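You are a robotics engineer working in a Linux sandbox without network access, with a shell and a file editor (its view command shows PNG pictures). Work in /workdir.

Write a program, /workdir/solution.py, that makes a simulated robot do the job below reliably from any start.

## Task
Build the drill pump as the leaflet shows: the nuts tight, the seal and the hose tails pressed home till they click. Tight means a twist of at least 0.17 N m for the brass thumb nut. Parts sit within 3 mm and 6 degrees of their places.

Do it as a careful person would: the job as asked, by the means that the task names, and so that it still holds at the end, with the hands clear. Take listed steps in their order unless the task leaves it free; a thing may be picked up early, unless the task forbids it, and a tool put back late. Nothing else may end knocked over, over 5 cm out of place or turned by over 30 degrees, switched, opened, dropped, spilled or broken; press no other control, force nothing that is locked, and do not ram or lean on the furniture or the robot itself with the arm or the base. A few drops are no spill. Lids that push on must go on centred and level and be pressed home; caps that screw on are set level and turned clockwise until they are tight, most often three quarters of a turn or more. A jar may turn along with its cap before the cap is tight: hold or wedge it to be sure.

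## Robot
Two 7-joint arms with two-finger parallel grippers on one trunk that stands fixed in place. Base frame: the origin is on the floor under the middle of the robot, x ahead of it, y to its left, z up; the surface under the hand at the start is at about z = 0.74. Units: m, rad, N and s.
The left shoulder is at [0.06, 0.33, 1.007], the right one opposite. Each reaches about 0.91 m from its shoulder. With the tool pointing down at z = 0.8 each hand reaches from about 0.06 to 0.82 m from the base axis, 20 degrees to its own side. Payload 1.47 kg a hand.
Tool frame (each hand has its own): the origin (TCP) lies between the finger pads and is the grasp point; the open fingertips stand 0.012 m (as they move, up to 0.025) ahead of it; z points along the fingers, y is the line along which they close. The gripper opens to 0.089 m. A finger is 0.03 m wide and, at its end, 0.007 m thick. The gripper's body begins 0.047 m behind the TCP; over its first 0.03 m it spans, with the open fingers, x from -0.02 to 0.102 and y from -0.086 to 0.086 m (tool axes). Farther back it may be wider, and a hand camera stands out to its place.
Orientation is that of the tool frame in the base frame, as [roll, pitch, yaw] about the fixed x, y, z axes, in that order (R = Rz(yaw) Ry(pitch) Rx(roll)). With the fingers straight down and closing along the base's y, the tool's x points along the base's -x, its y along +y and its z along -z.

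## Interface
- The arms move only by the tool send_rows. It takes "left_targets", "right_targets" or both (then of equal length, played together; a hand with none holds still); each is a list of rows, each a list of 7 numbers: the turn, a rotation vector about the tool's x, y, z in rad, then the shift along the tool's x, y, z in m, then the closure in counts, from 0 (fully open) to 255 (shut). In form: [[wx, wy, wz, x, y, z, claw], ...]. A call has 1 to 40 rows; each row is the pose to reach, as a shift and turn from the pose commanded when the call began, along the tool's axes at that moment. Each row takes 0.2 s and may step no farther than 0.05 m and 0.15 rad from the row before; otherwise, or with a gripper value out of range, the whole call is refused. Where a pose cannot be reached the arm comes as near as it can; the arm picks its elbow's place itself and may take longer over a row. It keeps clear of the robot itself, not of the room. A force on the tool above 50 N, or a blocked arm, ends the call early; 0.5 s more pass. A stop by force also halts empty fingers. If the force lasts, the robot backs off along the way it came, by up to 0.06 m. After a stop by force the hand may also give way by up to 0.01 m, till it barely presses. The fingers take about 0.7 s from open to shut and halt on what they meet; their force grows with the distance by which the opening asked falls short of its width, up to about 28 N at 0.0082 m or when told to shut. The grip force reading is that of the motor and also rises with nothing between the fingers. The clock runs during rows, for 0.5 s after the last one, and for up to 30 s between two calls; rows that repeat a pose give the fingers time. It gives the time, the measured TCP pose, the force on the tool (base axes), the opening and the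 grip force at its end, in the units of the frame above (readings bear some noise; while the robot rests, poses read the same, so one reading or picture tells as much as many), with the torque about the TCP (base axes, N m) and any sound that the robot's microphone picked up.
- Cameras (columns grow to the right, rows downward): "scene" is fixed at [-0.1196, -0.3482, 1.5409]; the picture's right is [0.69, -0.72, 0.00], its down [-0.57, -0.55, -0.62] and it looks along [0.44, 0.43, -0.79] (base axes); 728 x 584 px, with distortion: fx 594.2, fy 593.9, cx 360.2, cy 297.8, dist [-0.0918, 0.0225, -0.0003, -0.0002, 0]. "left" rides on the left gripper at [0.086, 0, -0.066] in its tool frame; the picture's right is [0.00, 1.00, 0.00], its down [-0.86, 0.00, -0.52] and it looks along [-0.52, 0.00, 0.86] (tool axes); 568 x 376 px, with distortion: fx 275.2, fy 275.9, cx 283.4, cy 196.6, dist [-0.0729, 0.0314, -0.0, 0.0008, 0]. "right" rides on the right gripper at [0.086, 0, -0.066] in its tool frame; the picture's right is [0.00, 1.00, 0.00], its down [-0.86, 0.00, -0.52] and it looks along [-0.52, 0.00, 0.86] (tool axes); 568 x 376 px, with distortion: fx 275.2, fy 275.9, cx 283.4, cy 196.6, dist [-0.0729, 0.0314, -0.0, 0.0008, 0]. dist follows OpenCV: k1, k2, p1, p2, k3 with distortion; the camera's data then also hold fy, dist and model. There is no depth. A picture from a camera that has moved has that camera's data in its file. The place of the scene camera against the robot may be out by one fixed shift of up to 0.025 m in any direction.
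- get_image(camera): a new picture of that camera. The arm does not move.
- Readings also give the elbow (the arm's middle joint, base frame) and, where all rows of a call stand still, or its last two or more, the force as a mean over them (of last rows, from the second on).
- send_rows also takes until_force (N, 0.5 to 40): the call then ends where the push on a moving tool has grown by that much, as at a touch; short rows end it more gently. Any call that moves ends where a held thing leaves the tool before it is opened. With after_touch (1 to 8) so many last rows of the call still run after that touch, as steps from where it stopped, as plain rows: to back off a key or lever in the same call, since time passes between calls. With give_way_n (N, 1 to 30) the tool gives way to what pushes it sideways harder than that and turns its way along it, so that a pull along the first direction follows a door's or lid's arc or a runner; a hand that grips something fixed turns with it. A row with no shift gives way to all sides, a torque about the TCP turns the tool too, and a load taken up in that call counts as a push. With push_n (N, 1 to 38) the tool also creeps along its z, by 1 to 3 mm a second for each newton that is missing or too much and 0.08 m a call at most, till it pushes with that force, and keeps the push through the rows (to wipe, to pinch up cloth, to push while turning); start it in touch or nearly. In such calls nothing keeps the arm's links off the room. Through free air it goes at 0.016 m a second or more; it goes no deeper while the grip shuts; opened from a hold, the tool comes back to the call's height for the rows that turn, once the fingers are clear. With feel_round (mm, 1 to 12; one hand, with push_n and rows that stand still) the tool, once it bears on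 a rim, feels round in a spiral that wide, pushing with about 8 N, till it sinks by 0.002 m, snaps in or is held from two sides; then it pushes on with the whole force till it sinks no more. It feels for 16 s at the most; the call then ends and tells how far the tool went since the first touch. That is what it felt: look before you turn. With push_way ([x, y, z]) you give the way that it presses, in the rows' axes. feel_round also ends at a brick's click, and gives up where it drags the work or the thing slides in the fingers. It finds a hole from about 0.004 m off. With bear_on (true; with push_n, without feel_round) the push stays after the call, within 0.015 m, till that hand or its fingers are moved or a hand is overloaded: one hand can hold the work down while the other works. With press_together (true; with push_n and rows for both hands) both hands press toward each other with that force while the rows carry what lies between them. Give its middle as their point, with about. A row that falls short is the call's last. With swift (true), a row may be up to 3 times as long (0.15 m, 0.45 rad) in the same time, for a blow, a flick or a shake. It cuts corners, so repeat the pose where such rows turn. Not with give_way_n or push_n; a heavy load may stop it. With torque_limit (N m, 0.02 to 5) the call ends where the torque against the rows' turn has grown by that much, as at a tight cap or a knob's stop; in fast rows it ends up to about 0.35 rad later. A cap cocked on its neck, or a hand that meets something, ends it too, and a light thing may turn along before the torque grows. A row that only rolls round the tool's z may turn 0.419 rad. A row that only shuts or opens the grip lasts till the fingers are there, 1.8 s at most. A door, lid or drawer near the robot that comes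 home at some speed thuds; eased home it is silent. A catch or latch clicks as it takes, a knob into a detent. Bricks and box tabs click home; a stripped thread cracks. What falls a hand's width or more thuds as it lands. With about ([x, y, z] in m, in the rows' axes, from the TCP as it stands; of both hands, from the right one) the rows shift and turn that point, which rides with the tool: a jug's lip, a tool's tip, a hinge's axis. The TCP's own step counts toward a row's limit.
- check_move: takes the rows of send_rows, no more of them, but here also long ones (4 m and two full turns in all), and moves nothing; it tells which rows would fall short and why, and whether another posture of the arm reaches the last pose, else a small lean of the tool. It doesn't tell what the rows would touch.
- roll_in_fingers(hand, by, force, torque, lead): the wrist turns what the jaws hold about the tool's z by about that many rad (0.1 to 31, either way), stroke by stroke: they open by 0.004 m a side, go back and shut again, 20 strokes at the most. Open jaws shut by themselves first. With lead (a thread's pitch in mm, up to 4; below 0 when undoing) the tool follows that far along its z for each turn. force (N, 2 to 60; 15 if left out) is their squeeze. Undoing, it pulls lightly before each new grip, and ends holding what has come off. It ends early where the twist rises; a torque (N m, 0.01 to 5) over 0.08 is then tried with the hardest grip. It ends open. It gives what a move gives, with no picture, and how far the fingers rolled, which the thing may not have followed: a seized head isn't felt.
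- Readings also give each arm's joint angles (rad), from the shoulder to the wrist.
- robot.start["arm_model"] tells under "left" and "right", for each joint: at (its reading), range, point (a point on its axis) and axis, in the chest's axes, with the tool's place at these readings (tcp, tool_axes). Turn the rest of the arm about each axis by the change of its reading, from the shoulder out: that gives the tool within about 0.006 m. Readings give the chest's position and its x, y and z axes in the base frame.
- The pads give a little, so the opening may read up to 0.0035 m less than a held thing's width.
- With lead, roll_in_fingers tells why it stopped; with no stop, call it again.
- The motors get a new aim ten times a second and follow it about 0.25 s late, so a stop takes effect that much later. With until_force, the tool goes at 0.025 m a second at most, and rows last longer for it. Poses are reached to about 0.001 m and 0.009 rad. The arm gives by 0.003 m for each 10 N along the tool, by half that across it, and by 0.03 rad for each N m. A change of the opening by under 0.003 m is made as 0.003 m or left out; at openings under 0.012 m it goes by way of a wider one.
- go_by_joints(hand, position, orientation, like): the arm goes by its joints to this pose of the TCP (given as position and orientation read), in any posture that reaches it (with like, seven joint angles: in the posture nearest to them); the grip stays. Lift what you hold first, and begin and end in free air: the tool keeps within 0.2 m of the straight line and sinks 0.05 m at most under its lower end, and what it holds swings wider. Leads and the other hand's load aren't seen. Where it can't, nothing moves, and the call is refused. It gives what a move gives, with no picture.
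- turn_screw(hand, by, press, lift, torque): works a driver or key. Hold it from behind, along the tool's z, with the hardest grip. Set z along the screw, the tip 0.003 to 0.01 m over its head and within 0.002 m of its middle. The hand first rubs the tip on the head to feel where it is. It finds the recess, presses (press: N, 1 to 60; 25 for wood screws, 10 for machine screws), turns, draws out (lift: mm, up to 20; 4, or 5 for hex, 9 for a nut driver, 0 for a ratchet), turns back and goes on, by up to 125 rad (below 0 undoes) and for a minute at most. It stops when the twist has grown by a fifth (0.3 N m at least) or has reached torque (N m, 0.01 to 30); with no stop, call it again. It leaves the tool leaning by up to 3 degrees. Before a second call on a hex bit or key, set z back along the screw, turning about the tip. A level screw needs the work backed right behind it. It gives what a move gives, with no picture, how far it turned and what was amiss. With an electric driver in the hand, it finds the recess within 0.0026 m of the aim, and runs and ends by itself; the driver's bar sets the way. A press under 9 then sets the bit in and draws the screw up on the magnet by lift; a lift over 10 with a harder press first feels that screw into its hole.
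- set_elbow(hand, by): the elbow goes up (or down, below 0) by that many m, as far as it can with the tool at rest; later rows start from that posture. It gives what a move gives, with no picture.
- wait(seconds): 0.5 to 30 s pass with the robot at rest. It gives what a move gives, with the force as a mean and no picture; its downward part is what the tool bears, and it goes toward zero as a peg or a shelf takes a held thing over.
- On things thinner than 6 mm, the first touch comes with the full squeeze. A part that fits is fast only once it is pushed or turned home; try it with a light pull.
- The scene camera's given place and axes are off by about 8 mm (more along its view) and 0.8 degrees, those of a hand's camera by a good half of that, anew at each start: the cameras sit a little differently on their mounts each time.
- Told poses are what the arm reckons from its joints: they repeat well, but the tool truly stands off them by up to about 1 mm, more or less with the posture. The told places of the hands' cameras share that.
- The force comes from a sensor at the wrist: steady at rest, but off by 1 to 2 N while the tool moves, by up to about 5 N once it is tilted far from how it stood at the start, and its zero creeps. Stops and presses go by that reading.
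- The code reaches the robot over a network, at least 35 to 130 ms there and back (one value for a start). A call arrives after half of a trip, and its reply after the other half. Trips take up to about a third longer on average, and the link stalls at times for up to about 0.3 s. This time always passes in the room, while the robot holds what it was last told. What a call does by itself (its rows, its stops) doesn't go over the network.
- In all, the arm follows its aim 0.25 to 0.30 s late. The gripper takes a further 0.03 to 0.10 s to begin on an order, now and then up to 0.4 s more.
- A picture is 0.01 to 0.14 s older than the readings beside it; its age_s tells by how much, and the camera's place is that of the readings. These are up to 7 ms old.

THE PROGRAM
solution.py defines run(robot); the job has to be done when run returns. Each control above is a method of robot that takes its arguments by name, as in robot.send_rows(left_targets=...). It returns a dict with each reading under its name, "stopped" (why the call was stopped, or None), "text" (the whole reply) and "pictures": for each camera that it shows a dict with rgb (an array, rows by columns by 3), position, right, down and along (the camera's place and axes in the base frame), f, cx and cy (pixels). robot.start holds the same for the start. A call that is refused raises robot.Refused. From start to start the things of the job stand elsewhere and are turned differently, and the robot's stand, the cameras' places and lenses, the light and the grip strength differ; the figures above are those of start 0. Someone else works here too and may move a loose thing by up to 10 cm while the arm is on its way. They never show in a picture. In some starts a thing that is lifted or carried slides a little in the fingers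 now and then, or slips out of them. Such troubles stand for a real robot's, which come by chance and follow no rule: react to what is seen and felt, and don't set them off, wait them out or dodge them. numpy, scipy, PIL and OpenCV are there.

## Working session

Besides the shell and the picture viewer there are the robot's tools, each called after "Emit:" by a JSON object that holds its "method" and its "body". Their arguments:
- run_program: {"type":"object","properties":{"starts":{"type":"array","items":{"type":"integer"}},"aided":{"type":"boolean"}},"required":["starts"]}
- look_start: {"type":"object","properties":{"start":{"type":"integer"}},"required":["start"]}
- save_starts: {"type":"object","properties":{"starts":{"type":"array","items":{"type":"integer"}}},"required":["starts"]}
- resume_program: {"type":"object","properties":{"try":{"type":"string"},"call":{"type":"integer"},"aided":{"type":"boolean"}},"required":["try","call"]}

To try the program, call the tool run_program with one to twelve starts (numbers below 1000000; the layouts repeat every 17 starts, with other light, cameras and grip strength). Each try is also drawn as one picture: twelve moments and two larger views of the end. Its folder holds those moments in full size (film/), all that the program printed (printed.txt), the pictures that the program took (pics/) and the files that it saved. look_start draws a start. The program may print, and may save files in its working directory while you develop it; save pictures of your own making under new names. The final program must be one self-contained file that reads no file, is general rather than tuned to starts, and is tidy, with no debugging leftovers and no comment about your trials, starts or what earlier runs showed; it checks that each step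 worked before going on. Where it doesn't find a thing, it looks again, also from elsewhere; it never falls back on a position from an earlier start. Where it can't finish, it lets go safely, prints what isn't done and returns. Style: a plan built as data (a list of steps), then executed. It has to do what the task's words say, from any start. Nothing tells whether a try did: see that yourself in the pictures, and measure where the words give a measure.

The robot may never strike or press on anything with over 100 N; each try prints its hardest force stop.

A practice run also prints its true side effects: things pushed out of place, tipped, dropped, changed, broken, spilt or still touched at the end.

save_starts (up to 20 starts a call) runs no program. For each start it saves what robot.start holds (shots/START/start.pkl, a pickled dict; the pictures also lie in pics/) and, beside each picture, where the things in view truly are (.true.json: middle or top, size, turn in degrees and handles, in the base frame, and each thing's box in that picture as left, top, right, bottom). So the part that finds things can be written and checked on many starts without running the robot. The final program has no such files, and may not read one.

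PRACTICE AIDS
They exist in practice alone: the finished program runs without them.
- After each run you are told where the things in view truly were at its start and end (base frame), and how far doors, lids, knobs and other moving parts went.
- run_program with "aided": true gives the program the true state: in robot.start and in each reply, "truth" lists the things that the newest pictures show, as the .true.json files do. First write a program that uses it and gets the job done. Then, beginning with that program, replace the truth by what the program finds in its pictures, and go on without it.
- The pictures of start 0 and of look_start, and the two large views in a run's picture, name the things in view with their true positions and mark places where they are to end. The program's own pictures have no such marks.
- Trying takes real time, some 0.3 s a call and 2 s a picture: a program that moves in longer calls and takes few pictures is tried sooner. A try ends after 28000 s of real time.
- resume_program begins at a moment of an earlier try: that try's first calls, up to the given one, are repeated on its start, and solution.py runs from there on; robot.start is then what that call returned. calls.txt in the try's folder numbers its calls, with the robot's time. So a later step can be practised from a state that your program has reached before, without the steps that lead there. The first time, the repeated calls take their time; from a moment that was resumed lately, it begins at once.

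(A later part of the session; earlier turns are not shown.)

Emit:
{"method": "run_program", "body": {"starts": [119,120,121,122,123,124,125,126,127,128], "aided": true}}

```text
start 119: the program ran to its end; ended at 2766 s after 1162 calls; force stops 0; side effects: none; picture: runs/042_start119/film.png
truly, at the start (base frame, m): pump rotor middle [0.277, -0.025, 0.791], turned 117.0 degrees; pump vane middle [0.29, 0.27, 0.764], turned 0.0 degrees; pump vane middle [0.29, 0.225, 0.764], turned 0.0 degrees; pump vane middle [0.29, 0.18, 0.764], turned 0.0 degrees; pump vane middle [0.29, 0.135, 0.764], turned 0.0 degrees; pump gasket middle [0.477, -0.185, 0.763], turned -90.0 degrees; pump cover middle [0.541, 0.209, 0.763], turned 65.0 degrees; brass thumb nut middle [0.54, -0.031, 0.761], turned 85.0 degrees; brass thumb nut middle [0.581, 0.014, 0.751], turned 97.0 degrees; brass thumb nut middle [0.209, -0.246, 0.751], turned 98.0 degrees; shaft seal middle [0.554, 0.09, 0.758], turned 69.0 degrees; hose tail middle [0.541, -0.075, 0.764], turned 17.0 degrees; hose tail middle [0.298, -0.172, 0.764], turned -110.0 degrees; pump body middle [0.426, 0.02, 0.784], turned -90.0 degrees; chalk reel middle [0.495, -0.366, 0.794], turned -78.0 degrees; earplug box middle [0.375, -0.365, 0.791], turned -98.0 degrees
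truly, at the end (base frame, m): pump rotor middle [0.425, 0.021, 0.798], turned 89.0 degrees; pump gasket middle [0.422, 0.027, 0.794], turned 30.0 degrees; pump cover middle [0.432, 0.021, 0.806], turned -89.0 degrees; brass thumb nut middle [0.471, 0.021, 0.811], turned 7.0 degrees; brass thumb nut middle [0.402, 0.06, 0.811], turned -19.0 degrees; brass thumb nut middle [0.403, -0.019, 0.811], turned 104.0 degrees; shaft seal middle [0.425, 0.021, 0.816], turned 51.0 degrees; hose tail middle [0.424, 0.097, 0.806], turned 62.0 degrees; hose tail middle [0.426, -0.055, 0.806], turned -135.0 degrees
set the rotor into the body: dropped on purpose
slide vane 1 into its slot: dropped on purpose
slide vane 2 into its slot: dropped on purpose
slide vane 3 into its slot: the vane is hemmed in
slide vane 3 into its slot: dropped on purpose
slide vane 4 into its slot: the vane is hemmed in
slide vane 4 into its slot: the vane is hemmed in
slide vane 4 into its slot: dropped on purpose
lay the gasket on: dropped on purpose
set the cover on: the fingers did not get the cover
set the cover on: dropped on purpose
set nut 1 on its stud: dropped on purpose
set nut 2 on its stud: dropped on purpose
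set nut 3 on its stud: dropped on purpose
set the seal on the shaft: dropped on purpose
set hose tail 1 into its port: dropped on purpose
set hose tail 2 into its port: dropped on purpose
The pump is built.
real 4111

start 120: the program ran to its end; ended at 688 s after 240 calls; force stops 0; side effects: vp rotor on the floor; picture: runs/042_start120/film.png
truly, at the start (base frame, m): pump rotor middle [0.302, 0.107, 0.779], turned 17.0 degrees; pump vane middle [0.39, 0.32, 0.764], turned 0.0 degrees; pump vane middle [0.39, 0.275, 0.764], turned 0.0 degrees; pump vane middle [0.39, 0.23, 0.764], turned 0.0 degrees; pump vane middle [0.39, 0.185, 0.764], turned 0.0 degrees; pump gasket middle [0.577, -0.135, 0.763], turned -90.0 degrees; pump cover middle [0.625, 0.253, 0.763], turned -88.0 degrees; brass thumb nut middle [0.406, -0.169, 0.761], turned -110.0 degrees; brass thumb nut middle [0.67, -0.054, 0.751], turned 92.0 degrees; brass thumb nut middle [0.31, -0.157, 0.751], turned 87.0 degrees; shaft seal middle [0.664, 0.147, 0.754], turned -168.0 degrees; hose tail middle [0.334, -0.13, 0.764], turned -76.0 degrees; hose tail middle [0.304, -0.085, 0.752], turned -144.0 degrees; blue work t-shirt middle [0.549, 0.507, 0.79], its own corners (two of the hem, then the upper outer ends) [[0.506, 0.408, 0.746], [0.524, 0.44, 0.745], [0.589, 0.41, 0.774], [0.574, 0.41, 0.748]], the middle of its top edge [0.57, 0.566, 0.822], 12% lying open; grey laundry tub middle [0.555, 0.51, 0.782], turned -90.0 degrees; earplug box middle [0.475, -0.315, 0.791], turned -98.0 degrees
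truly, at the end (base frame, m): pump vane middle [0.39, 0.32, 0.764], turned 0.0 degrees; pump vane middle [0.39, 0.275, 0.764], turned 0.0 degrees; pump vane middle [0.39, 0.23, 0.764], turned 0.0 degrees; pump vane middle [0.39, 0.185, 0.764], turned 0.0 degrees; pump gasket middle [0.577, -0.135, 0.763], turned -90.0 degrees; pump cover middle [0.625, 0.253, 0.763], turned -88.0 degrees; brass thumb nut middle [0.406, -0.169, 0.761], turned -110.0 degrees; brass thumb nut middle [0.67, -0.054, 0.751], turned 92.0 degrees; brass thumb nut middle [0.31, -0.157, 0.751], turned 87.0 degrees; shaft seal middle [0.664, 0.147, 0.754], turned -168.0 degrees; hose tail middle [0.334, -0.13, 0.764], turned -76.0 degrees; hose tail middle [0.304, -0.085, 0.752], turned -144.0 degrees
set the rotor into the body: dropped on purpose
set the rotor into the body: no loose rotor is in sight
set the rotor into the body: no loose rotor is in sight
set the rotor into the body: no loose rotor is in sight
set the rotor into the body: no loose rotor is in sight
set the rotor into the body: no loose rotor is in sight
set the rotor into the body: no loose rotor is in sight
set the rotor into the body: no loose rotor is in sight
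set the rotor into the body: no loose rotor is in sight
set the rotor into the body: no loose rotor is in sight
Not done: set the rotor into the body; slide vane 1 into its slot; slide vane 2 into its slot; slide vane 3 into its slot; slide vane 4 into its slot; lay the gasket on; set the cover on; set nut 1 on its stud; tighten nut 1; set nut 2 on its stud; tighten nut 2; set nut 3 on its stud; tighten nut 3; set the seal on the shaft; press the seal home; set hose tail 1 into its port; press hose tail 1 home; set hose tail 2 into its port; press hose tail 2 home; take the hands away.
real 1515

start 121: the program ran to its end; ended at 2199 s after 956 calls; force stops 0; side effects: none; picture: runs/042_start121/film.png
truly, at the start (base frame, m): pump rotor middle [0.439, 0.344, 0.791], turned 119.0 degrees; pump vane middle [0.29, 0.32, 0.764], turned 0.0 degrees; pump vane middle [0.29, 0.275, 0.764], turned 0.0 degrees; pump vane middle [0.29, 0.23, 0.764], turned 0.0 degrees; pump vane middle [0.29, 0.185, 0.764], turned 0.0 degrees; pump gasket middle [0.477, -0.135, 0.763], turned -90.0 degrees; pump cover middle [0.507, 0.231, 0.763], turned -94.0 degrees; brass thumb nut middle [0.208, -0.137, 0.751], turned -91.0 degrees; brass thumb nut middle [0.252, 0.135, 0.761], turned -30.0 degrees; brass thumb nut middle [0.247, 0.01, 0.761], turned -37.0 degrees; shaft seal middle [0.338, 0.334, 0.758], turned -77.0 degrees; hose tail middle [0.321, -0.192, 0.764], turned 75.0 degrees; hose tail middle [0.408, -0.055, 0.764], turned -99.0 degrees; blue work t-shirt middle [0.449, 0.506, 0.79], its own corners (two of the hem, then the upper outer ends) [[0.406, 0.408, 0.746], [0.425, 0.44, 0.745], [0.489, 0.41, 0.774], [0.474, 0.41, 0.748]], the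 middle of its top edge [0.47, 0.565, 0.822], 12% lying open; pump body middle [0.426, 0.07, 0.784], turned -90.0 degrees; grey laundry tub middle [0.455, 0.51, 0.782], turned -90.0 degrees
truly, at the end (base frame, m): pump rotor middle [0.423, 0.068, 0.798], turned 90.0 degrees; pump gasket middle [0.42, 0.062, 0.794], turned 149.0 degrees; pump cover middle [0.42, 0.062, 0.806], turned 150.0 degrees; brass thumb nut middle [0.401, 0.108, 0.811], turned 32.0 degrees; brass thumb nut middle [0.401, 0.029, 0.811], turned 173.0 degrees; brass thumb nut middle [0.47, 0.068, 0.811], turned -29.0 degrees; shaft seal middle [0.424, 0.068, 0.816], turned -152.0 degrees; hose tail middle [0.424, -0.008, 0.806], turned 106.0 degrees; hose tail middle [0.424, 0.144, 0.806], turned 15.0 degrees
set the rotor into the body: dropped on purpose
slide vane 1 into its slot: dropped on purpose
slide vane 2 into its slot: dropped on purpose
slide vane 3 into its slot: dropped on purpose
slide vane 4 into its slot: dropped on purpose
lay the gasket on: dropped on purpose
set the cover on: dropped on purpose
set nut 1 on its stud: dropped on purpose
set nut 2 on its stud: dropped on purpose
set nut 3 on its stud: dropped on purpose
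set the seal on the shaft: dropped on purpose
set hose tail 1 into its port: dropped on purpose
set hose tail 2 into its port: dropped on purpose
The pump is built.
real 3159

start 122: the program ran to its end; ended at 2495 s after 1056 calls; force stops 0; side effects: none; picture: runs/042_start122/film.png
truly, at the start (base frame, m): pump rotor middle [0.332, 0.133, 0.791], turned 8.0 degrees; pump vane middle [0.39, 0.17, 0.764], turned 0.0 degrees; pump vane middle [0.39, 0.125, 0.764], turned 0.0 degrees; pump vane middle [0.39, 0.08, 0.764], turned 0.0 degrees; pump vane middle [0.39, 0.035, 0.764], turned 0.0 degrees; pump gasket middle [0.577, -0.285, 0.763], turned -90.0 degrees; pump cover middle [0.632, 0.129, 0.763], turned 130.0 degrees; brass thumb nut middle [0.613, -0.05, 0.761], turned 114.0 degrees; brass thumb nut middle [0.327, -0.24, 0.761], turned -120.0 degrees; brass thumb nut middle [0.327, -0.305, 0.761], turned -3.0 degrees; shaft seal middle [0.449, 0.202, 0.758], turned -30.0 degrees; hose tail middle [0.388, -0.085, 0.765], turned -22.0 degrees; hose tail middle [0.717, -0.243, 0.752], turned 14.0 degrees; pump body middle [0.526, -0.08, 0.784], turned -90.0 degrees; pump parts board middle [0.49, -0.08, 0.753], turned -90.0 degrees; blue work t-shirt middle [0.549, 0.357, 0.79], its own corners (two of the hem, then the upper outer ends) [[0.506, 0.258, 0.746], [0.524, 0.29, 0.745], [0.589, 0.26, 0.774], [0.574, 0.26, 0.748]], the middle of its top edge [0.57, 0.416, 0.822], 12% lying open
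truly, at the end (base frame, m): pump rotor middle [0.526, -0.08, 0.798], turned -91.0 degrees; pump gasket middle [0.533, -0.08, 0.794], turned -90.0 degrees; pump cover middle [0.521, -0.086, 0.806], turned 150.0 degrees; brass thumb nut middle [0.572, -0.08, 0.811], turned 154.0 degrees; brass thumb nut middle [0.503, -0.04, 0.811], turned -104.0 degrees; brass thumb nut middle [0.503, -0.119, 0.811], turned -20.0 degrees; shaft seal middle [0.525, -0.079, 0.816], turned 57.0 degrees; hose tail middle [0.526, -0.003, 0.806], turned -103.0 degrees; hose tail middle [0.525, -0.155, 0.806], turned -131.0 degrees
set the rotor into the body: dropped on purpose
slide vane 1 into its slot: dropped on purpose
slide vane 2 into its slot: dropped on purpose
slide vane 3 into its slot: dropped on purpose
slide vane 4 into its slot: dropped on purpose
lay the gasket on: dropped on purpose
set the cover on: dropped on purpose
set the cover on: no loose cover is in sight
set nut 1 on its stud: dropped on purpose
set nut 2 on its stud: dropped on purpose
set nut 3 on its stud: dropped on purpose
set the seal on the shaft: dropped on purpose
set hose tail 1 into its port: dropped on purpose
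set hose tail 2 into its port: dropped on purpose
The pump is built.
real 4052

start 123: the program ran to its end; ended at 3105 s after 1321 calls; force stops 0; side effects: none; picture: runs/042_start123/film.png
truly, at the start (base frame, m): pump rotor middle [0.532, 0.072, 0.791], turned -107.0 degrees; pump vane middle [0.29, 0.32, 0.764], turned 0.0 degrees; pump vane middle [0.29, 0.275, 0.764], turned 0.0 degrees; pump vane middle [0.29, 0.23, 0.764], turned 0.0 degrees; pump vane middle [0.29, 0.185, 0.764], turned 0.0 degrees; pump gasket middle [0.477, -0.135, 0.763], turned -90.0 degrees; pump cover middle [0.512, 0.269, 0.763], turned -105.0 degrees; brass thumb nut middle [0.554, -0.032, 0.761], turned 151.0 degrees; brass thumb nut middle [0.295, 0.089, 0.761], turned 75.0 degrees; brass thumb nut middle [0.209, -0.157, 0.751], turned 89.0 degrees; shaft seal middle [0.356, 0.354, 0.758], turned -142.0 degrees; hose tail middle [0.321, -0.039, 0.764], turned 87.0 degrees; hose tail middle [0.385, -0.108, 0.764], turned 36.0 degrees; chalk reel middle [0.495, -0.316, 0.794], turned -78.0 degrees; pump body middle [0.426, 0.07, 0.784], turned -90.0 degrees; earplug box middle [0.375, -0.315, 0.791], turned -98.0 degrees
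truly, at the end (base frame, m): pump rotor middle [0.426, 0.068, 0.798], turned 88.0 degrees; pump gasket middle [0.433, 0.069, 0.794], turned -90.0 degrees; pump cover middle [0.434, 0.068, 0.806], turned -89.0 degrees; brass thumb nut middle [0.472, 0.069, 0.811], turned 80.0 degrees; brass thumb nut middle [0.403, 0.108, 0.811], turned 84.0 degrees; brass thumb nut middle [0.404, 0.029, 0.811], turned 111.0 degrees; shaft seal middle [0.426, 0.068, 0.816], turned -31.0 degrees; hose tail middle [0.425, 0.145, 0.806], turned 26.0 degrees; hose tail middle [0.427, -0.007, 0.806], turned -43.0 degrees
set the rotor into the body: dropped on purpose
slide vane 1 into its slot: dropped on purpose
slide vane 2 into its slot: dropped on purpose
slide vane 3 into its slot: dropped on purpose
slide vane 4 into its slot: dropped on purpose
slide vane 4 into its slot: the vane is hemmed in
slide vane 4 into its slot: the vane is hemmed in
slide vane 4 into its slot: the left arm did not get through: stopped in row 8 (left hand): the held thing left the tool; the commanded pose is now the measured one
slide vane 4 into its slot: the vane is hemmed in
lay the gasket on: dropped on purpose
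lay the gasket on: the left arm did not get through: stopped in row 4 (left hand): the held thing left the tool; the commanded pose is now the measured one
set the cover on: dropped on purpose
set nut 1 on its stud: dropped on purpose
tighten nut 1: the thumb nut is not down in its seat
set nut 2 on its stud: dropped on purpose
set nut 3 on its stud: dropped on purpose
set the seal on the shaft: dropped on purpose
set hose tail 1 into its port: dropped on purpose
set hose tail 2 into its port: dropped on purpose
The pump is built.
real 4447

start 124: the program ran to its end; ended at 1488 s after 622 calls; force stops 0; side effects: none; picture: runs/042_start124/film.png
truly, at the start (base frame, m): pump rotor middle [0.37, 0.167, 0.791], turned -170.0 degrees; pump vane middle [0.29, 0.22, 0.764], turned 0.0 degrees; pump vane middle [0.29, 0.175, 0.764], turned 0.0 degrees; pump vane middle [0.29, 0.13, 0.764], turned 0.0 degrees; pump vane middle [0.29, 0.085, 0.764], turned 0.0 degrees; pump gasket middle [0.477, -0.235, 0.763], turned -90.0 degrees; pump cover middle [0.541, 0.2, 0.763], turned -123.0 degrees; brass thumb nut middle [0.549, -0.076, 0.761], turned -44.0 degrees; brass thumb nut middle [0.272, 0.015, 0.761], turned -105.0 degrees; brass thumb nut middle [0.278, -0.029, 0.761], turned -62.0 degrees; shaft seal middle [0.531, 0.022, 0.758], turned 141.0 degrees; hose tail middle [0.546, -0.136, 0.764], turned 117.0 degrees; hose tail middle [0.28, -0.14, 0.764], turned 47.0 degrees; pump body middle [0.426, -0.03, 0.784], turned -90.0 degrees; blue work t-shirt middle [0.449, 0.407, 0.79], its own corners (two of the hem, then the upper outer ends) [[0.406, 0.308, 0.746], [0.424, 0.34, 0.745], [0.489, 0.31, 0.774], [0.474, 0.31, 0.748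]], the middle of its top edge [0.47, 0.466, 0.822], 12% lying open; pump parts board middle [0.39, -0.03, 0.753], turned -90.0 degrees
truly, at the end (base frame, m): pump rotor middle [0.431, -0.025, 0.798], turned -93.0 degrees; pump vane middle [0.432, -0.005, 0.78], turned -93.0 degrees; pump vane middle [0.412, -0.024, 0.78], turned -1.0 degrees; pump vane middle [0.394, 0.039, 0.767], turned -174.0 degrees; pump gasket middle [0.477, -0.235, 0.763], turned -90.0 degrees; pump cover middle [0.541, 0.2, 0.763], turned -123.0 degrees; brass thumb nut middle [0.549, -0.076, 0.761], turned -44.0 degrees; brass thumb nut middle [0.272, 0.015, 0.761], turned -105.0 degrees; brass thumb nut middle [0.278, -0.029, 0.761], turned -62.0 degrees; shaft seal middle [0.531, 0.022, 0.758], turned 141.0 degrees; hose tail middle [0.615, -0.2, 0.752], turned 6.0 degrees; hose tail middle [0.282, -0.146, 0.765], turned -42.0 degrees
set the rotor into the body: dropped on purpose
slide vane 1 into its slot: dropped on purpose
slide vane 2 into its slot: dropped on purpose
slide vane 3 into its slot: dropped on purpose
slide vane 4 into its slot: dropped on purpose
slide vane 4 into its slot: the vane is hemmed in
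slide vane 4 into its slot: the vane is hemmed in
slide vane 4 into its slot: the vane is hemmed in
slide vane 4 into its slot: the vane is hemmed in
slide vane 4 into its slot: the vane is hemmed in
slide vane 4 into its slot: the vane is hemmed in
slide vane 4 into its slot: the vane is hemmed in
slide vane 4 into its slot: the vane is hemmed in
slide vane 4 into its slot: the fingers met something beside the vane
Not done: slide vane 4 into its slot; lay the gasket on; set the cover on; set nut 1 on its stud; tighten nut 1; set nut 2 on its stud; tighten nut 2; set nut 3 on its stud; tighten nut 3; set the seal on the shaft; press the seal home; set hose tail 1 into its port; press hose tail 1 home; set hose tail 2 into its port; press hose tail 2 home; take the hands away.
real 2641

start 125: the program ran to its end; ended at 2819 s after 1103 calls; force stops 0; side effects: none; picture: runs/042_start125/film.png
truly, at the start (base frame, m): pump rotor middle [0.328, 0.183, 0.791], turned 9.0 degrees; pump vane middle [0.39, 0.27, 0.764], turned 0.0 degrees; pump vane middle [0.39, 0.225, 0.764], turned 0.0 degrees; pump vane middle [0.39, 0.18, 0.764], turned 0.0 degrees; pump vane middle [0.39, 0.135, 0.764], turned 0.0 degrees; pump gasket middle [0.577, -0.185, 0.763], turned -90.0 degrees; pump cover middle [0.595, 0.262, 0.763], turned 143.0 degrees; brass thumb nut middle [0.651, -0.025, 0.761], turned 55.0 degrees; brass thumb nut middle [0.348, -0.22, 0.761], turned -90.0 degrees; brass thumb nut middle [0.384, -0.006, 0.761], turned 31.0 degrees; shaft seal middle [0.466, 0.295, 0.758], turned 163.0 degrees; hose tail middle [0.419, -0.076, 0.764], turned 1.0 degrees; hose tail middle [0.358, -0.068, 0.764], turned -116.0 degrees; pump body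 middle [0.526, 0.02, 0.784], turned -90.0 degrees; pump parts board middle [0.49, 0.02, 0.753], turned -90.0 degrees; earplug box middle [0.475, -0.365, 0.791], turned -98.0 degrees
truly, at the end (base frame, m): pump rotor middle [0.525, 0.019, 0.798], turned 90.0 degrees; pump gasket middle [0.521, 0.024, 0.794], turned 30.0 degrees; pump cover middle [0.521, 0.025, 0.806], turned 31.0 degrees; brass thumb nut middle [0.571, 0.019, 0.811], turned 166.0 degrees; brass thumb nut middle [0.502, 0.059, 0.811], turned -173.0 degrees; brass thumb nut middle [0.502, -0.021, 0.811], turned -94.0 degrees; shaft seal middle [0.525, 0.019, 0.816], turned 139.0 degrees; hose tail middle [0.525, -0.057, 0.806], turned -122.0 degrees; hose tail middle [0.524, 0.095, 0.806], turned 29.0 degrees
set the rotor into the body: dropped on purpose
slide vane 1 into its slot: dropped on purpose
slide vane 2 into its slot: dropped on purpose
slide vane 3 into its slot: dropped on purpose
slide vane 4 into its slot: the vane is hemmed in
slide vane 4 into its slot: the vane is hemmed in
slide vane 4 into its slot: the vane is hemmed in
slide vane 4 into its slot: the vane is hemmed in
slide vane 4 into its slot: the vane is hemmed in
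slide vane 4 into its slot: the vane is hemmed in
slide vane 4 into its slot: the vane is hemmed in
slide vane 4 into its slot: the fingers did not get the vane
slide vane 4 into its slot: dropped on purpose
lay the gasket on: dropped on purpose
set the cover on: dropped on purpose
set nut 1 on its stud: dropped on purpose
set nut 2 on its stud: dropped on purpose
set nut 3 on its stud: dropped on purpose
set the seal on the shaft: dropped on purpose
set hose tail 1 into its port: dropped on purpose
set hose tail 2 into its port: dropped on purpose
The pump is built.
real 4753

start 126: the program ran to its end; ended at 1137 s after 455 calls; force stops 0; side effects: none; picture: runs/042_start126/film.png
truly, at the start (base frame, m): pump rotor middle [0.284, 0.138, 0.791], turned 89.0 degrees; pump vane middle [0.34, 0.27, 0.764], turned 0.0 degrees; pump vane middle [0.34, 0.225, 0.764], turned 0.0 degrees; pump vane middle [0.34, 0.18, 0.764], turned 0.0 degrees; pump vane middle [0.34, 0.135, 0.764], turned 0.0 degrees; pump gasket middle [0.527, -0.185, 0.763], turned -90.0 degrees; pump cover middle [0.59, 0.199, 0.763], turned 125.0 degrees; brass thumb nut middle [0.359, 0.1, 0.761], turned -112.0 degrees; brass thumb nut middle [0.281, -0.173, 0.761], turned -2.0 degrees; brass thumb nut middle [0.339, -0.17, 0.761], turned 37.0 degrees; shaft seal middle [0.284, 0.308, 0.755], turned 22.0 degrees; hose tail middle [0.28, -0.064, 0.764], turned 99.0 degrees; hose tail middle [0.312, 0.027, 0.764], turned -80.0 degrees; pump body middle [0.476, 0.02, 0.784], turned -90.0 degrees; blue work t-shirt middle [0.499, 0.457, 0.79], its own corners (two of the hem, then the upper outer ends) [[0.456, 0.358, 0.746], [0.474, 0.39, 0.745], [0.539, 0.36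, 0.774], [0.524, 0.36, 0.748]], the middle of its top edge [0.52, 0.516, 0.822], 12% lying open; pump parts board middle [0.44, 0.02, 0.753], turned -90.0 degrees
truly, at the end (base frame, m): pump rotor middle [0.477, 0.02, 0.798], turned 91.0 degrees; pump vane middle [0.342, 0.27, 0.764], turned 0.0 degrees; pump vane middle [0.345, 0.183, 0.767], turned -8.0 degrees; pump vane middle [0.496, 0.02, 0.795], turned 27.0 degrees; pump gasket middle [0.528, -0.185, 0.763], turned -90.0 degrees; pump cover middle [0.592, 0.199, 0.763], turned 125.0 degrees; brass thumb nut middle [0.36, 0.101, 0.761], turned -112.0 degrees; brass thumb nut middle [0.282, -0.172, 0.761], turned -3.0 degrees; brass thumb nut middle [0.34, -0.169, 0.761], turned 37.0 degrees; shaft seal middle [0.285, 0.308, 0.755], turned 25.0 degrees; hose tail middle [0.287, -0.063, 0.765], turned 15.0 degrees; hose tail middle [0.318, 0.03, 0.765], turned 5.0 degrees
set the rotor into the body: dropped on purpose
slide vane 1 into its slot: dropped on purpose
slide vane 2 into its slot: dropped on purpose
slide vane 2 into its slot: the vane is hemmed in
slide vane 2 into its slot: the vane is hemmed in
slide vane 2 into its slot: the vane is hemmed in
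slide vane 2 into its slot: the vane is hemmed in
slide vane 2 into its slot: the vane is hemmed in
slide vane 2 into its slot: the vane is hemmed in
slide vane 2 into its slot: the vane is hemmed in
slide vane 2 into its slot: the vane is hemmed in
slide vane 2 into its slot: the vane is hemmed in
Not done: slide vane 2 into its slot; slide vane 3 into its slot; slide vane 4 into its slot; lay the gasket on; set the cover on; set nut 1 on its stud; tighten nut 1; set nut 2 on its stud; tighten nut 2; set nut 3 on its stud; tighten nut 3; set the seal on the shaft; press the seal home; set hose tail 1 into its port; press hose tail 1 home; set hose tail 2 into its port; press hose tail 2 home; take the hands away.
real 2294

start 127: the program ran to its end; ended at 3279 s after 1333 calls; force stops 0; side effects: none; picture: runs/042_start127/film.png
truly, at the start (base frame, m): pump rotor middle [0.336, -0.012, 0.791], turned 114.0 degrees; pump vane middle [0.39, 0.27, 0.764], turned 0.0 degrees; pump vane middle [0.39, 0.225, 0.764], turned 0.0 degrees; pump vane middle [0.39, 0.18, 0.764], turned 0.0 degrees; pump vane middle [0.39, 0.135, 0.764], turned 0.0 degrees; pump gasket middle [0.577, -0.185, 0.763], turned -90.0 degrees; pump cover middle [0.588, 0.263, 0.763], turned 33.0 degrees; brass thumb nut middle [0.635, 0.0, 0.761], turned -8.0 degrees; brass thumb nut middle [0.428, -0.238, 0.761], turned 20.0 degrees; brass thumb nut middle [0.34, -0.229, 0.761], turned -151.0 degrees; shaft seal middle [0.627, 0.084, 0.758], turned -20.0 degrees; hose tail middle [0.369, 0.051, 0.765], turned -91.0 degrees; hose tail middle [0.703, -0.188, 0.752], turned 133.0 degrees; earplug box middle [0.475, -0.365, 0.791], turned -98.0 degrees; pump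 body middle [0.526, 0.02, 0.784], turned -90.0 degrees; pump parts board middle [0.49, 0.02, 0.753], turned -90.0 degrees
truly, at the end (base frame, m): pump rotor middle [0.529, 0.016, 0.798], turned 91.0 degrees; pump gasket middle [0.525, 0.023, 0.794], turned 31.0 degrees; pump cover middle [0.536, 0.016, 0.806], turned -89.0 degrees; brass thumb nut middle [0.575, 0.017, 0.811], turned -12.0 degrees; brass thumb nut middle [0.506, -0.024, 0.811], turned 36.0 degrees; brass thumb nut middle [0.506, 0.056, 0.811], turned 97.0 degrees; shaft seal middle [0.528, 0.016, 0.816], turned -6.0 degrees; hose tail middle [0.528, 0.092, 0.806], turned -158.0 degrees; hose tail middle [0.53, -0.06, 0.806], turned -168.0 degrees
set the rotor into the body: dropped on purpose
slide vane 1 into its slot: dropped on purpose
slide vane 2 into its slot: dropped on purpose
slide vane 3 into its slot: dropped on purpose
slide vane 4 into its slot: the vane is hemmed in
slide vane 4 into its slot: no loose vane is in sight
slide vane 4 into its slot: the vane is hemmed in
slide vane 4 into its slot: the vane is hemmed in
slide vane 4 into its slot: the fingers did not get the vane
slide vane 4 into its slot: dropped on purpose
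lay the gasket on: dropped on purpose
lay the gasket on: the gasket is hemmed in
lay the gasket on: no loose gasket is in sight
lay the gasket on: the gasket is not down in its seat
set the cover on: dropped on purpose
set the cover on: no loose cover is in sight
set the cover on: no loose cover is in sight
set nut 1 on its stud: dropped on purpose
set nut 2 on its stud: dropped on purpose
set nut 3 on its stud: dropped on purpose
set the seal on the shaft: dropped on purpose
set hose tail 1 into its port: dropped on purpose
set hose tail 2 into its port: dropped on purpose
The pump is built.
real 5194

start 128: the program ran to its end; ended at 2488 s after 1066 calls; force stops 0; side effects: none; picture: runs/042_start128/film.png
truly, at the start (base frame, m): pump rotor middle [0.345, 0.131, 0.791], turned 165.0 degrees; pump vane middle [0.29, 0.17, 0.764], turned 0.0 degrees; pump vane middle [0.29, 0.125, 0.764], turned 0.0 degrees; pump vane middle [0.29, 0.08, 0.764], turned 0.0 degrees; pump vane middle [0.29, 0.035, 0.764], turned 0.0 degrees; pump gasket middle [0.477, -0.285, 0.763], turned -90.0 degrees; pump cover middle [0.499, 0.113, 0.763], turned 78.0 degrees; brass thumb nut middle [0.21, -0.254, 0.751], turned 95.0 degrees; brass thumb nut middle [0.52, -0.074, 0.761], turned 4.0 degrees; brass thumb nut middle [0.526, -0.181, 0.761], turned 51.0 degrees; shaft seal middle [0.284, -0.034, 0.758], turned -137.0 degrees; hose tail middle [0.3, -0.141, 0.765], turned -72.0 degrees; hose tail middle [0.292, -0.255, 0.765], turned -23.0 degrees; pump body middle [0.426, -0.08, 0.784], turned -90.0 degrees; pump parts board middle [0.39, -0.08, 0.753], turned -90.0 degrees; blue work t-shirt middle [0.449, 0.357, 0.79], its own corners (two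 of the hem, then the upper outer ends) [[0.406, 0.258, 0.746], [0.424, 0.29, 0.745], [0.489, 0.26, 0.774], [0.474, 0.26, 0.748]], the middle of its top edge [0.47, 0.416, 0.822], 12% lying open
truly, at the end (base frame, m): pump rotor middle [0.424, -0.078, 0.798], turned -178.0 degrees; pump gasket middle [0.42, -0.072, 0.794], turned 31.0 degrees; pump cover middle [0.431, -0.078, 0.806], turned -89.0 degrees; brass thumb nut middle [0.401, -0.119, 0.811], turned 113.0 degrees; brass thumb nut middle [0.47, -0.077, 0.811], turned -97.0 degrees; brass thumb nut middle [0.4, -0.039, 0.811], turned 60.0 degrees; shaft seal middle [0.424, -0.078, 0.816], turned 61.0 degrees; hose tail middle [0.425, -0.154, 0.806], turned -26.0 degrees; hose tail middle [0.422, -0.002, 0.806], turned 28.0 degrees; folded blue work t-shirt middle [0.404, -0.549, 0.769], turned -89.0 degrees; folded blue work t-shirt middle [0.421, -0.544, 0.749], turned -91.0 degrees
set the rotor into the body: dropped on purpose
slide vane 1 into its slot: dropped on purpose
slide vane 2 into its slot: dropped on purpose
slide vane 3 into its slot: dropped on purpose
slide vane 3 into its slot: the vane is not where it was
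slide vane 4 into its slot: dropped on purpose
lay the gasket on: dropped on purpose
set the cover on: dropped on purpose
set nut 1 on its stud: dropped on purpose
set nut 2 on its stud: dropped on purpose
set nut 3 on its stud: dropped on purpose
set the seal on the shaft: dropped on purpose
set hose tail 1 into its port: dropped on purpose
set hose tail 2 into its port: dropped on purpose
The pump is built.
real 3611
```

```bash
cd /workdir && ls && wc -l src/*.py && cat build.sh && diff -rq src src_040; ls runs | tail -15
```

```text
base0.py
build.sh
cal0.pkl
d2.py
dev
dump.py
kin0.py
m_body.py
m_parts.py
m_rect.py
m_small.py
meas.py
mont.py
ph0.py
pics
runs
shots
sol_027.py
sol_037.py
sol_040.py
solution.py
src
src_027
src_030
src_037
src_040
start0
t.py
tA.py
tB.py
tC.py
tD.py
tE.py
tF.py
tG.py
tH.py
unp.py
v
   89 src/00_head.py
  227 src/10_shapes.py
  257 src/20_vision.py
  170 src/30_arm.py
  102 src/40_parts.py
  321 src/50_scene.py
  219 src/60_planner.py
  429 src/70_job.py
 1814 total
#!/bin/sh
# build.sh [SKIP list]: with an argument, the logging build
cd /workdir
if [ $# -eq 0 ]; then cat src/*.py > solution.py; else (cat src/*.py dev/log.py; echo "SKIP = $1") > solution.py; fi
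python -c "import ast;ast.parse(open('solution.py').read())" && wc -l solution.py
Files src/10_shapes.py and src_040/10_shapes.py differ
Files src/20_vision.py and src_040/20_vision.py differ
Files src/40_parts.py and src_040/40_parts.py differ
Files src/50_scene.py and src_040/50_scene.py differ
Files src/70_job.py and src_040/70_job.py differ
041_start114
041_start115
041_start116
041_start117
041_start118
042_start119
042_start120
042_start121
042_start122
042_start123
042_start124
042_start125
042_start126
042_start127
042_start128
```

```bash
cd /workdir && cat src/60_planner.py
```

```text
# ---------------------------------------------------------------- planning motions

Move = namedtuple("Move", "cost part arm hold grip goal is_final")      # grip: the tool in the part's frame
Push = namedtuple("Push", "cost arm start way is_on_top")
cost_of = attrgetter("cost")

HEADROOM, CRUISE = 15.0, 75.0       # under the hand and its load on the way: over any thing, over the table


def viewing(target, distance, yaw, lean):
    """The tool pose from which the hand's camera looks at a target."""
    pose = pointing(yaw, lean)
    return shift(*target - pose[:3, :3] @ (CAMERA + distance * SIGHT)) @ pose


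def heading(pose):
    """The yaw of a tool pose."""
    return np.degrees(np.arctan2(-pose[0, 1], pose[1, 1]))


def arm_strain(arm, poses, relief, in_passing=False):
    """How awkward each tool pose is for an arm (infinite where it cannot be had), and its postures."""
    angles, room = arm.chain.solve(poses)
    wrist = arm.chain.forward(angles)[1][:, 5:]
    room = np.minimum(room, angles[:, 3] - 0.6)         # a straight elbow or wrist is a limit too
    if not in_passing:
        room = np.minimum(room, np.minimum(angles[:, 5], 1.8 - abs(angles[:, 4])))
    apart = norm(abs(wrist[..., :2]) - abs(arm.chain.shoulder[:2]), axis=-1).min(1)      # from either shoulder
    possible = (room > 0.03) & (apart > 165) if in_passing else (room > 0.25) & (apart > 185)
    possible &= relief.heights(wrist[:, 0], 65) < wrist[:, 0, 2] - 65
    return np.where(possible, 0.4 / np.maximum(room, 0.1) + ramp(apart, 240, 185), np.inf), angles


def hand_strain(poses, relief, narrow, wide):
    """How tight a spot each tool pose is for the hand (infinite where it cannot come down to it)."""
    ends, rest = gripper_points(narrow, wide)
    strain = np.zeros(len(poses))
    for points, margin, under, price in ((ends, 0, 1.2, np.inf), (rest, 8, 5, np.inf), (ends, 1, 1.2, 6.0),
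                                         (ends, 3, 1.2, 1.5), (ends, 6, 2.5, 0.5), (rest, 18, 12, 1.0)):
        free = np.isfinite(strain)
        strain[free] += np.where(relief.lack(poses[free], points, margin) > -under, price, 0)
    return strain


def way_across(arm, relief, start, goal, points):
    """Rows that rise, cross over everything and end clear above the goal; None where there are none."""
    way, tip = goal[:3, 3] - start[:3, 3], swing(start[:3, 2], goal[:3, 2])
    twist = rotation_vector(inv(frame(rotation_by(tip)) @ start) @ goal)[2]
    for spin in (twist, twist - 2 * np.pi * np.sign(twist)):
        count = 3 + 3 * int(max(norm(way) / arm.ROW_SHIFT, np.hypot(norm(tip), spin) / arm.ROW_TURN))
        poses = np.array([frame(rotation_by(share * tip) @ start[:3, :3] @ rotation_by(share * spin * Z),
                                start[:3, 3] + share * way) for share in np.linspace(0, 1, count + 1)])
        clear = poses[:, 2, 3] + relief.lack(poses, points, 10) + HEADROOM
        end = shift(z=max(0, clear[-1] - goal[2, 3])) @ goal
        if norm(way[:2]) > 20:
            clear = np.maximum(clear, poses[:, 2, 3] - placed(poses, points)[..., 2].min(1) + relief.table + CRUISE)
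        clear = ndimage.maximum_filter1d(np.maximum(clear, poses[:, 2, 3]), 13)
        poses[:, 2, 3] = np.minimum(np.maximum.accumulate(clear), np.maximum.accumulate(clear[::-1])[::-1])
        strain, angles = arm_strain(arm, poses, relief, in_passing=True)
        if np.isfinite(strain).all() and abs(np.diff(angles, axis=0)).max() < 0.5:
            return arm.rows(start, poses[0], *poses[::3], poses[-1], end)
    return None


class Planner:
    """Chooses the arm and the grip for a part among everything else."""

    def __init__(self, scene, part, arm_at_work, shunned):
        self.scene, self.part, self.arm_at_work, self.shunned = scene, part, arm_at_work, shunned
        self.relief = scene.relief(but=part)

    def strains(self, poses, narrow, wide):
        """For each arm, the strain of each tool pose of an array."""
        flat = poses.reshape(-1, 4, 4)
        tilt, roll = angle_between(flat[:, :3, 2], -Z), np.degrees(np.arcsin(abs(flat[:, 2, 1]).clip(0, 1)))
        common = np.where((tilt < 68) & (roll < 22), (tilt / 45) ** 2 + (roll / 10) ** 2, np.inf)
        fair = np.isfinite(common)
        common[fair] += hand_strain(flat[fair], self.relief, narrow, wide)
        fair = np.isfinite(common)
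        strains = {arm: common + 0.4 * (arm is not self.arm_at_work) for arm in self.scene.arms}
        if fair.any():
            target = flat[fair, :3, 3].mean(0)
            eyes = placed(flat[fair], CAMERA[None])[:, 0] + 35 * Z
            hidden = self.scene.surroundings.hides(target - 15 * Z, eyes, 5)
            for arm, strain in strains.items():
                strain[fair] += arm_strain(arm, flat[fair], self.relief)[0] + 2 * hidden
        for arm, pose, price in self.shunned:
            if arm in strains:
                alike = (norm(flat[:, :2, 3] - pose[:2, 3], axis=1) < 30) & (
                    norm(flat[:, :3, :3] - pose[:3, :3], axis=(1, 2)) < 0.55)
                strains[arm] += price * alike
        return {arm: strain.reshape(poses.shape[:-2]) for arm, strain in strains.items()}

    def grip_strains(self, pose):
        """The part's pose with its y level, if it is round, and the strains of all grips on it there."""
        if self.part.kind.folds == ROUND and abs(pose[2, 2]) < 0.99:
            pose = pose @ turn(Z, np.degrees(np.arctan2(pose[2, 1], pose[2, 0])))
        return pose, {hold: self.strains(pose @ grips, round(hold.width), round(hold.opening))
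                      for hold, (grips, _) in self.part.kind.grips.items()}

    def cheapest(self, start, goal, is_final=False):
        """The best move between two results of grip_strains."""
        (start, picks), (goal, drops) = start, goal
        moves = []
        for (hold, (grips, costs)), arm in product(self.part.kind.grips.items(), self.scene.arms):
            pick, drop = picks[hold][arm], drops[hold][arm]
            totals = costs + pick.min(1) + drop.min(1)
            way = totals.argmin()
            grip = inv(self.part.pose) @ start @ grips[way, pick[way].argmin()]
            end = goal @ grips[way, drop[way].argmin()] @ inv(grip)
            moves.append(Move(totals[way], self.part, arm, hold, grip, end, is_final))
        return min(moves, key=cost_of)

    def free_spots(self):
        """The few least crowded places on the board, near the body first."""
        spots = placed(self.scene.board.pose, volume(0, 130, 255, [0], 15).reshape(-1, 3))
        costs = norm(spots - self.scene.body.pose[:3, 3], axis=1) / 200
        for margin, price in ((-10, 10), (0, 10), (10, 10), (25, 1), (45, 1)):
            costs += price * (self.relief.heights(spots, int(self.part.shape.radius) + margin) > self.scene.level + 2)
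        found = []
        while not found or len(found) < 3 and costs.min() < 10:
            found.append(spots[costs.argmin()])
            costs[norm(spots - found[-1], axis=1) < 120] = np.inf
        return found

    def rests(self):
        """Poses in which the part can be laid down on the way."""
        return [shift(*spot) @ shift(z=1) @ pose for spot in self.free_spots() for pose in self.part.kind.rests]

    def move_into(self, seat):
        end = self.grip_strains(seat @ shift(z=self.part.kind.release))
        return self.cheapest(self.grip_strains(self.part.pose), end, is_final=True)

    def move_towards(self, seat):
        """The move to a place from which, gripped anew, the part gets to the seat in one or two more."""
        start = self.grip_strains(self.part.pose)
        end = self.grip_strains(seat @ shift(z=self.part.kind.release))
        rests = [self.grip_strains(pose) for pose in self.rests()]
        lasts = [self.cheapest(rest, end).cost for rest in rests]
        moves = []
        for rest, last in zip(rests, lasts):
            onward = min(last, *(self.cheapest(rest, other).cost + more + 2 for other, more in zip(rests, lasts)))
            for gap in (0, 10, 16):     # where a finger is in the way, the part sinks the last bit by itself
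                move = self.cheapest(start, self.grip_strains(shift(z=gap) @ rest[0]) if gap else rest)
                moves.append(move._replace(cost=move.cost + onward + gap))
                if move.cost < 20:
                    break
        return min(moves, key=cost_of)

    def move_aside(self):
        start = self.grip_strains(self.part.pose)
        return min((self.cheapest(start, self.grip_strains(pose)) for pose in self.rests()), key=cost_of)

    def can_slide(self, way):
        """Whether the part can slide a way without running into anything or nearing the table's edge."""
        part = self.part
        slid = np.array([shift(*share * way) @ part.pose for share in np.linspace(0, 1, 4)])
        points = placed(slid, skin(part.shape.solids, 4))
        buried = np.mean(self.relief.heights(points, 0) > points[..., 2] + 2, 1)
        before, after = abs(placed(inv(self.scene.board.pose), part.middle + [0 * way, way])[:, :2])
        return max(buried.max() - buried[0], buried[-1]) < 0.02 and (after < np.maximum(before + 6, (150, 275))).all()

    def push(self):
        """The push with shut fingers, from behind or on the part's top, that leaves the most ways to grip it."""
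        part = self.part
        points = placed(part.pose, skin(part.shape.solids, 3))
        top = points[points[:, 2] > points[:, 2].max() - 1].mean(0)
        pushes = [Push(np.inf, None, None, None, False)]
        for bearing in range(0, 360, 20):
            way = np.r_[polar(1.0, bearing), 0]
            if not self.can_slide(30 * way):
                continue
            _, after = self.grip_strains(shift(*30 * way) @ part.pose)
            grips = sum(np.isfinite(strain).sum() for strains in after.values() for strain in strains.values())
            behind = part.middle + way * (((points - part.middle) @ way).min() - 19)
            behind[2] = min(max(points[:, 2].min(), self.relief.heights(behind, 15)) + 2.5, top[2] - 2)
            for is_on_top, tip, length in ((False, behind, 42), (True, top, 32)):
                poses = np.array([[shift(*tip + share * length * way) @ pointing(bearing + yaw)
                                   @ shift(side, 0, -fingertips(0)) for share in np.linspace(0, 1, 4)]
                                  for yaw in range(0, 360, 90) for side in (0, -9, 9)])
                for arm, strains in self.strains(poses, 0, 0).items():
                    costs = strains.max(1) + 3 * is_on_top - 2 * np.log(grips + 0.01)
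                    pushes.append(Push(costs.min(), arm, poses[costs.argmin(), 0], length * way, is_on_top))
        return min(pushes, key=cost_of)

    def way_down(self, move):
        """The move of a part that is already held to a free place."""
        goals = np.vstack([rest @ self.part.kind.alikes for rest in self.rests()])
        strains = self.strains(goals @ move.grip, round(move.hold.width), round(move.hold.opening))[move.arm]
        return move._replace(cost=strains.min(), goal=goals[strains.argmin()], is_final=False)

    def side_view(self, move):
        """The best tool pose for a picture of the part from the side of its grip; None where there is none."""
        yaw, opening = heading(self.part.pose @ move.grip), round(move.hold.opening)
        sides = np.array([-120, -90, -60, 60, 90, 120])
        poses = np.array([viewing(self.part.middle, 175, yaw + side, 10) for side in sides])
        costs = self.strains(poses, opening, opening)[move.arm] + abs(abs(sides) - 90) / 30
        core = placed(self.part.pose, self.part.shape.core)
        for thing in self.scene.things(but=self.part):
            costs += [10 * thing.hides(eye, core, 0).mean() for eye in placed(poses, CAMERA[None])[:, 0]]
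        return poses[costs.argmin()] if np.isfinite(costs.min()) else None

    def stance(self, height, narrow, wide):
        """The arm, and its upright tool pose in the part's frame, with the fingertips at a height on the part."""
        poses = np.array([shift(z=height + fingertips(narrow)) @ pointing(yaw) for yaw in range(0, 360, 15)])
        arm, strain = min(self.strains(self.part.pose @ poses, narrow, wide).items(), key=lambda item: item[1].min())
        if not np.isfinite(strain.min()):
            raise Trouble(f"the {self.part.kind.name} cannot be reached from above")
        return arm, poses[strain.argmin()]


def next_move(planners, seat):
    """The best move of one of some like parts towards a seat."""
    move = min((planner.move_into(seat) for planner in planners), key=cost_of)
    if move.cost > (10 if move.part.kind.folds == ROUND else 20):
        move = min(move, *(planner.move_towards(seat) for planner in planners), key=cost_of)
    return move
```

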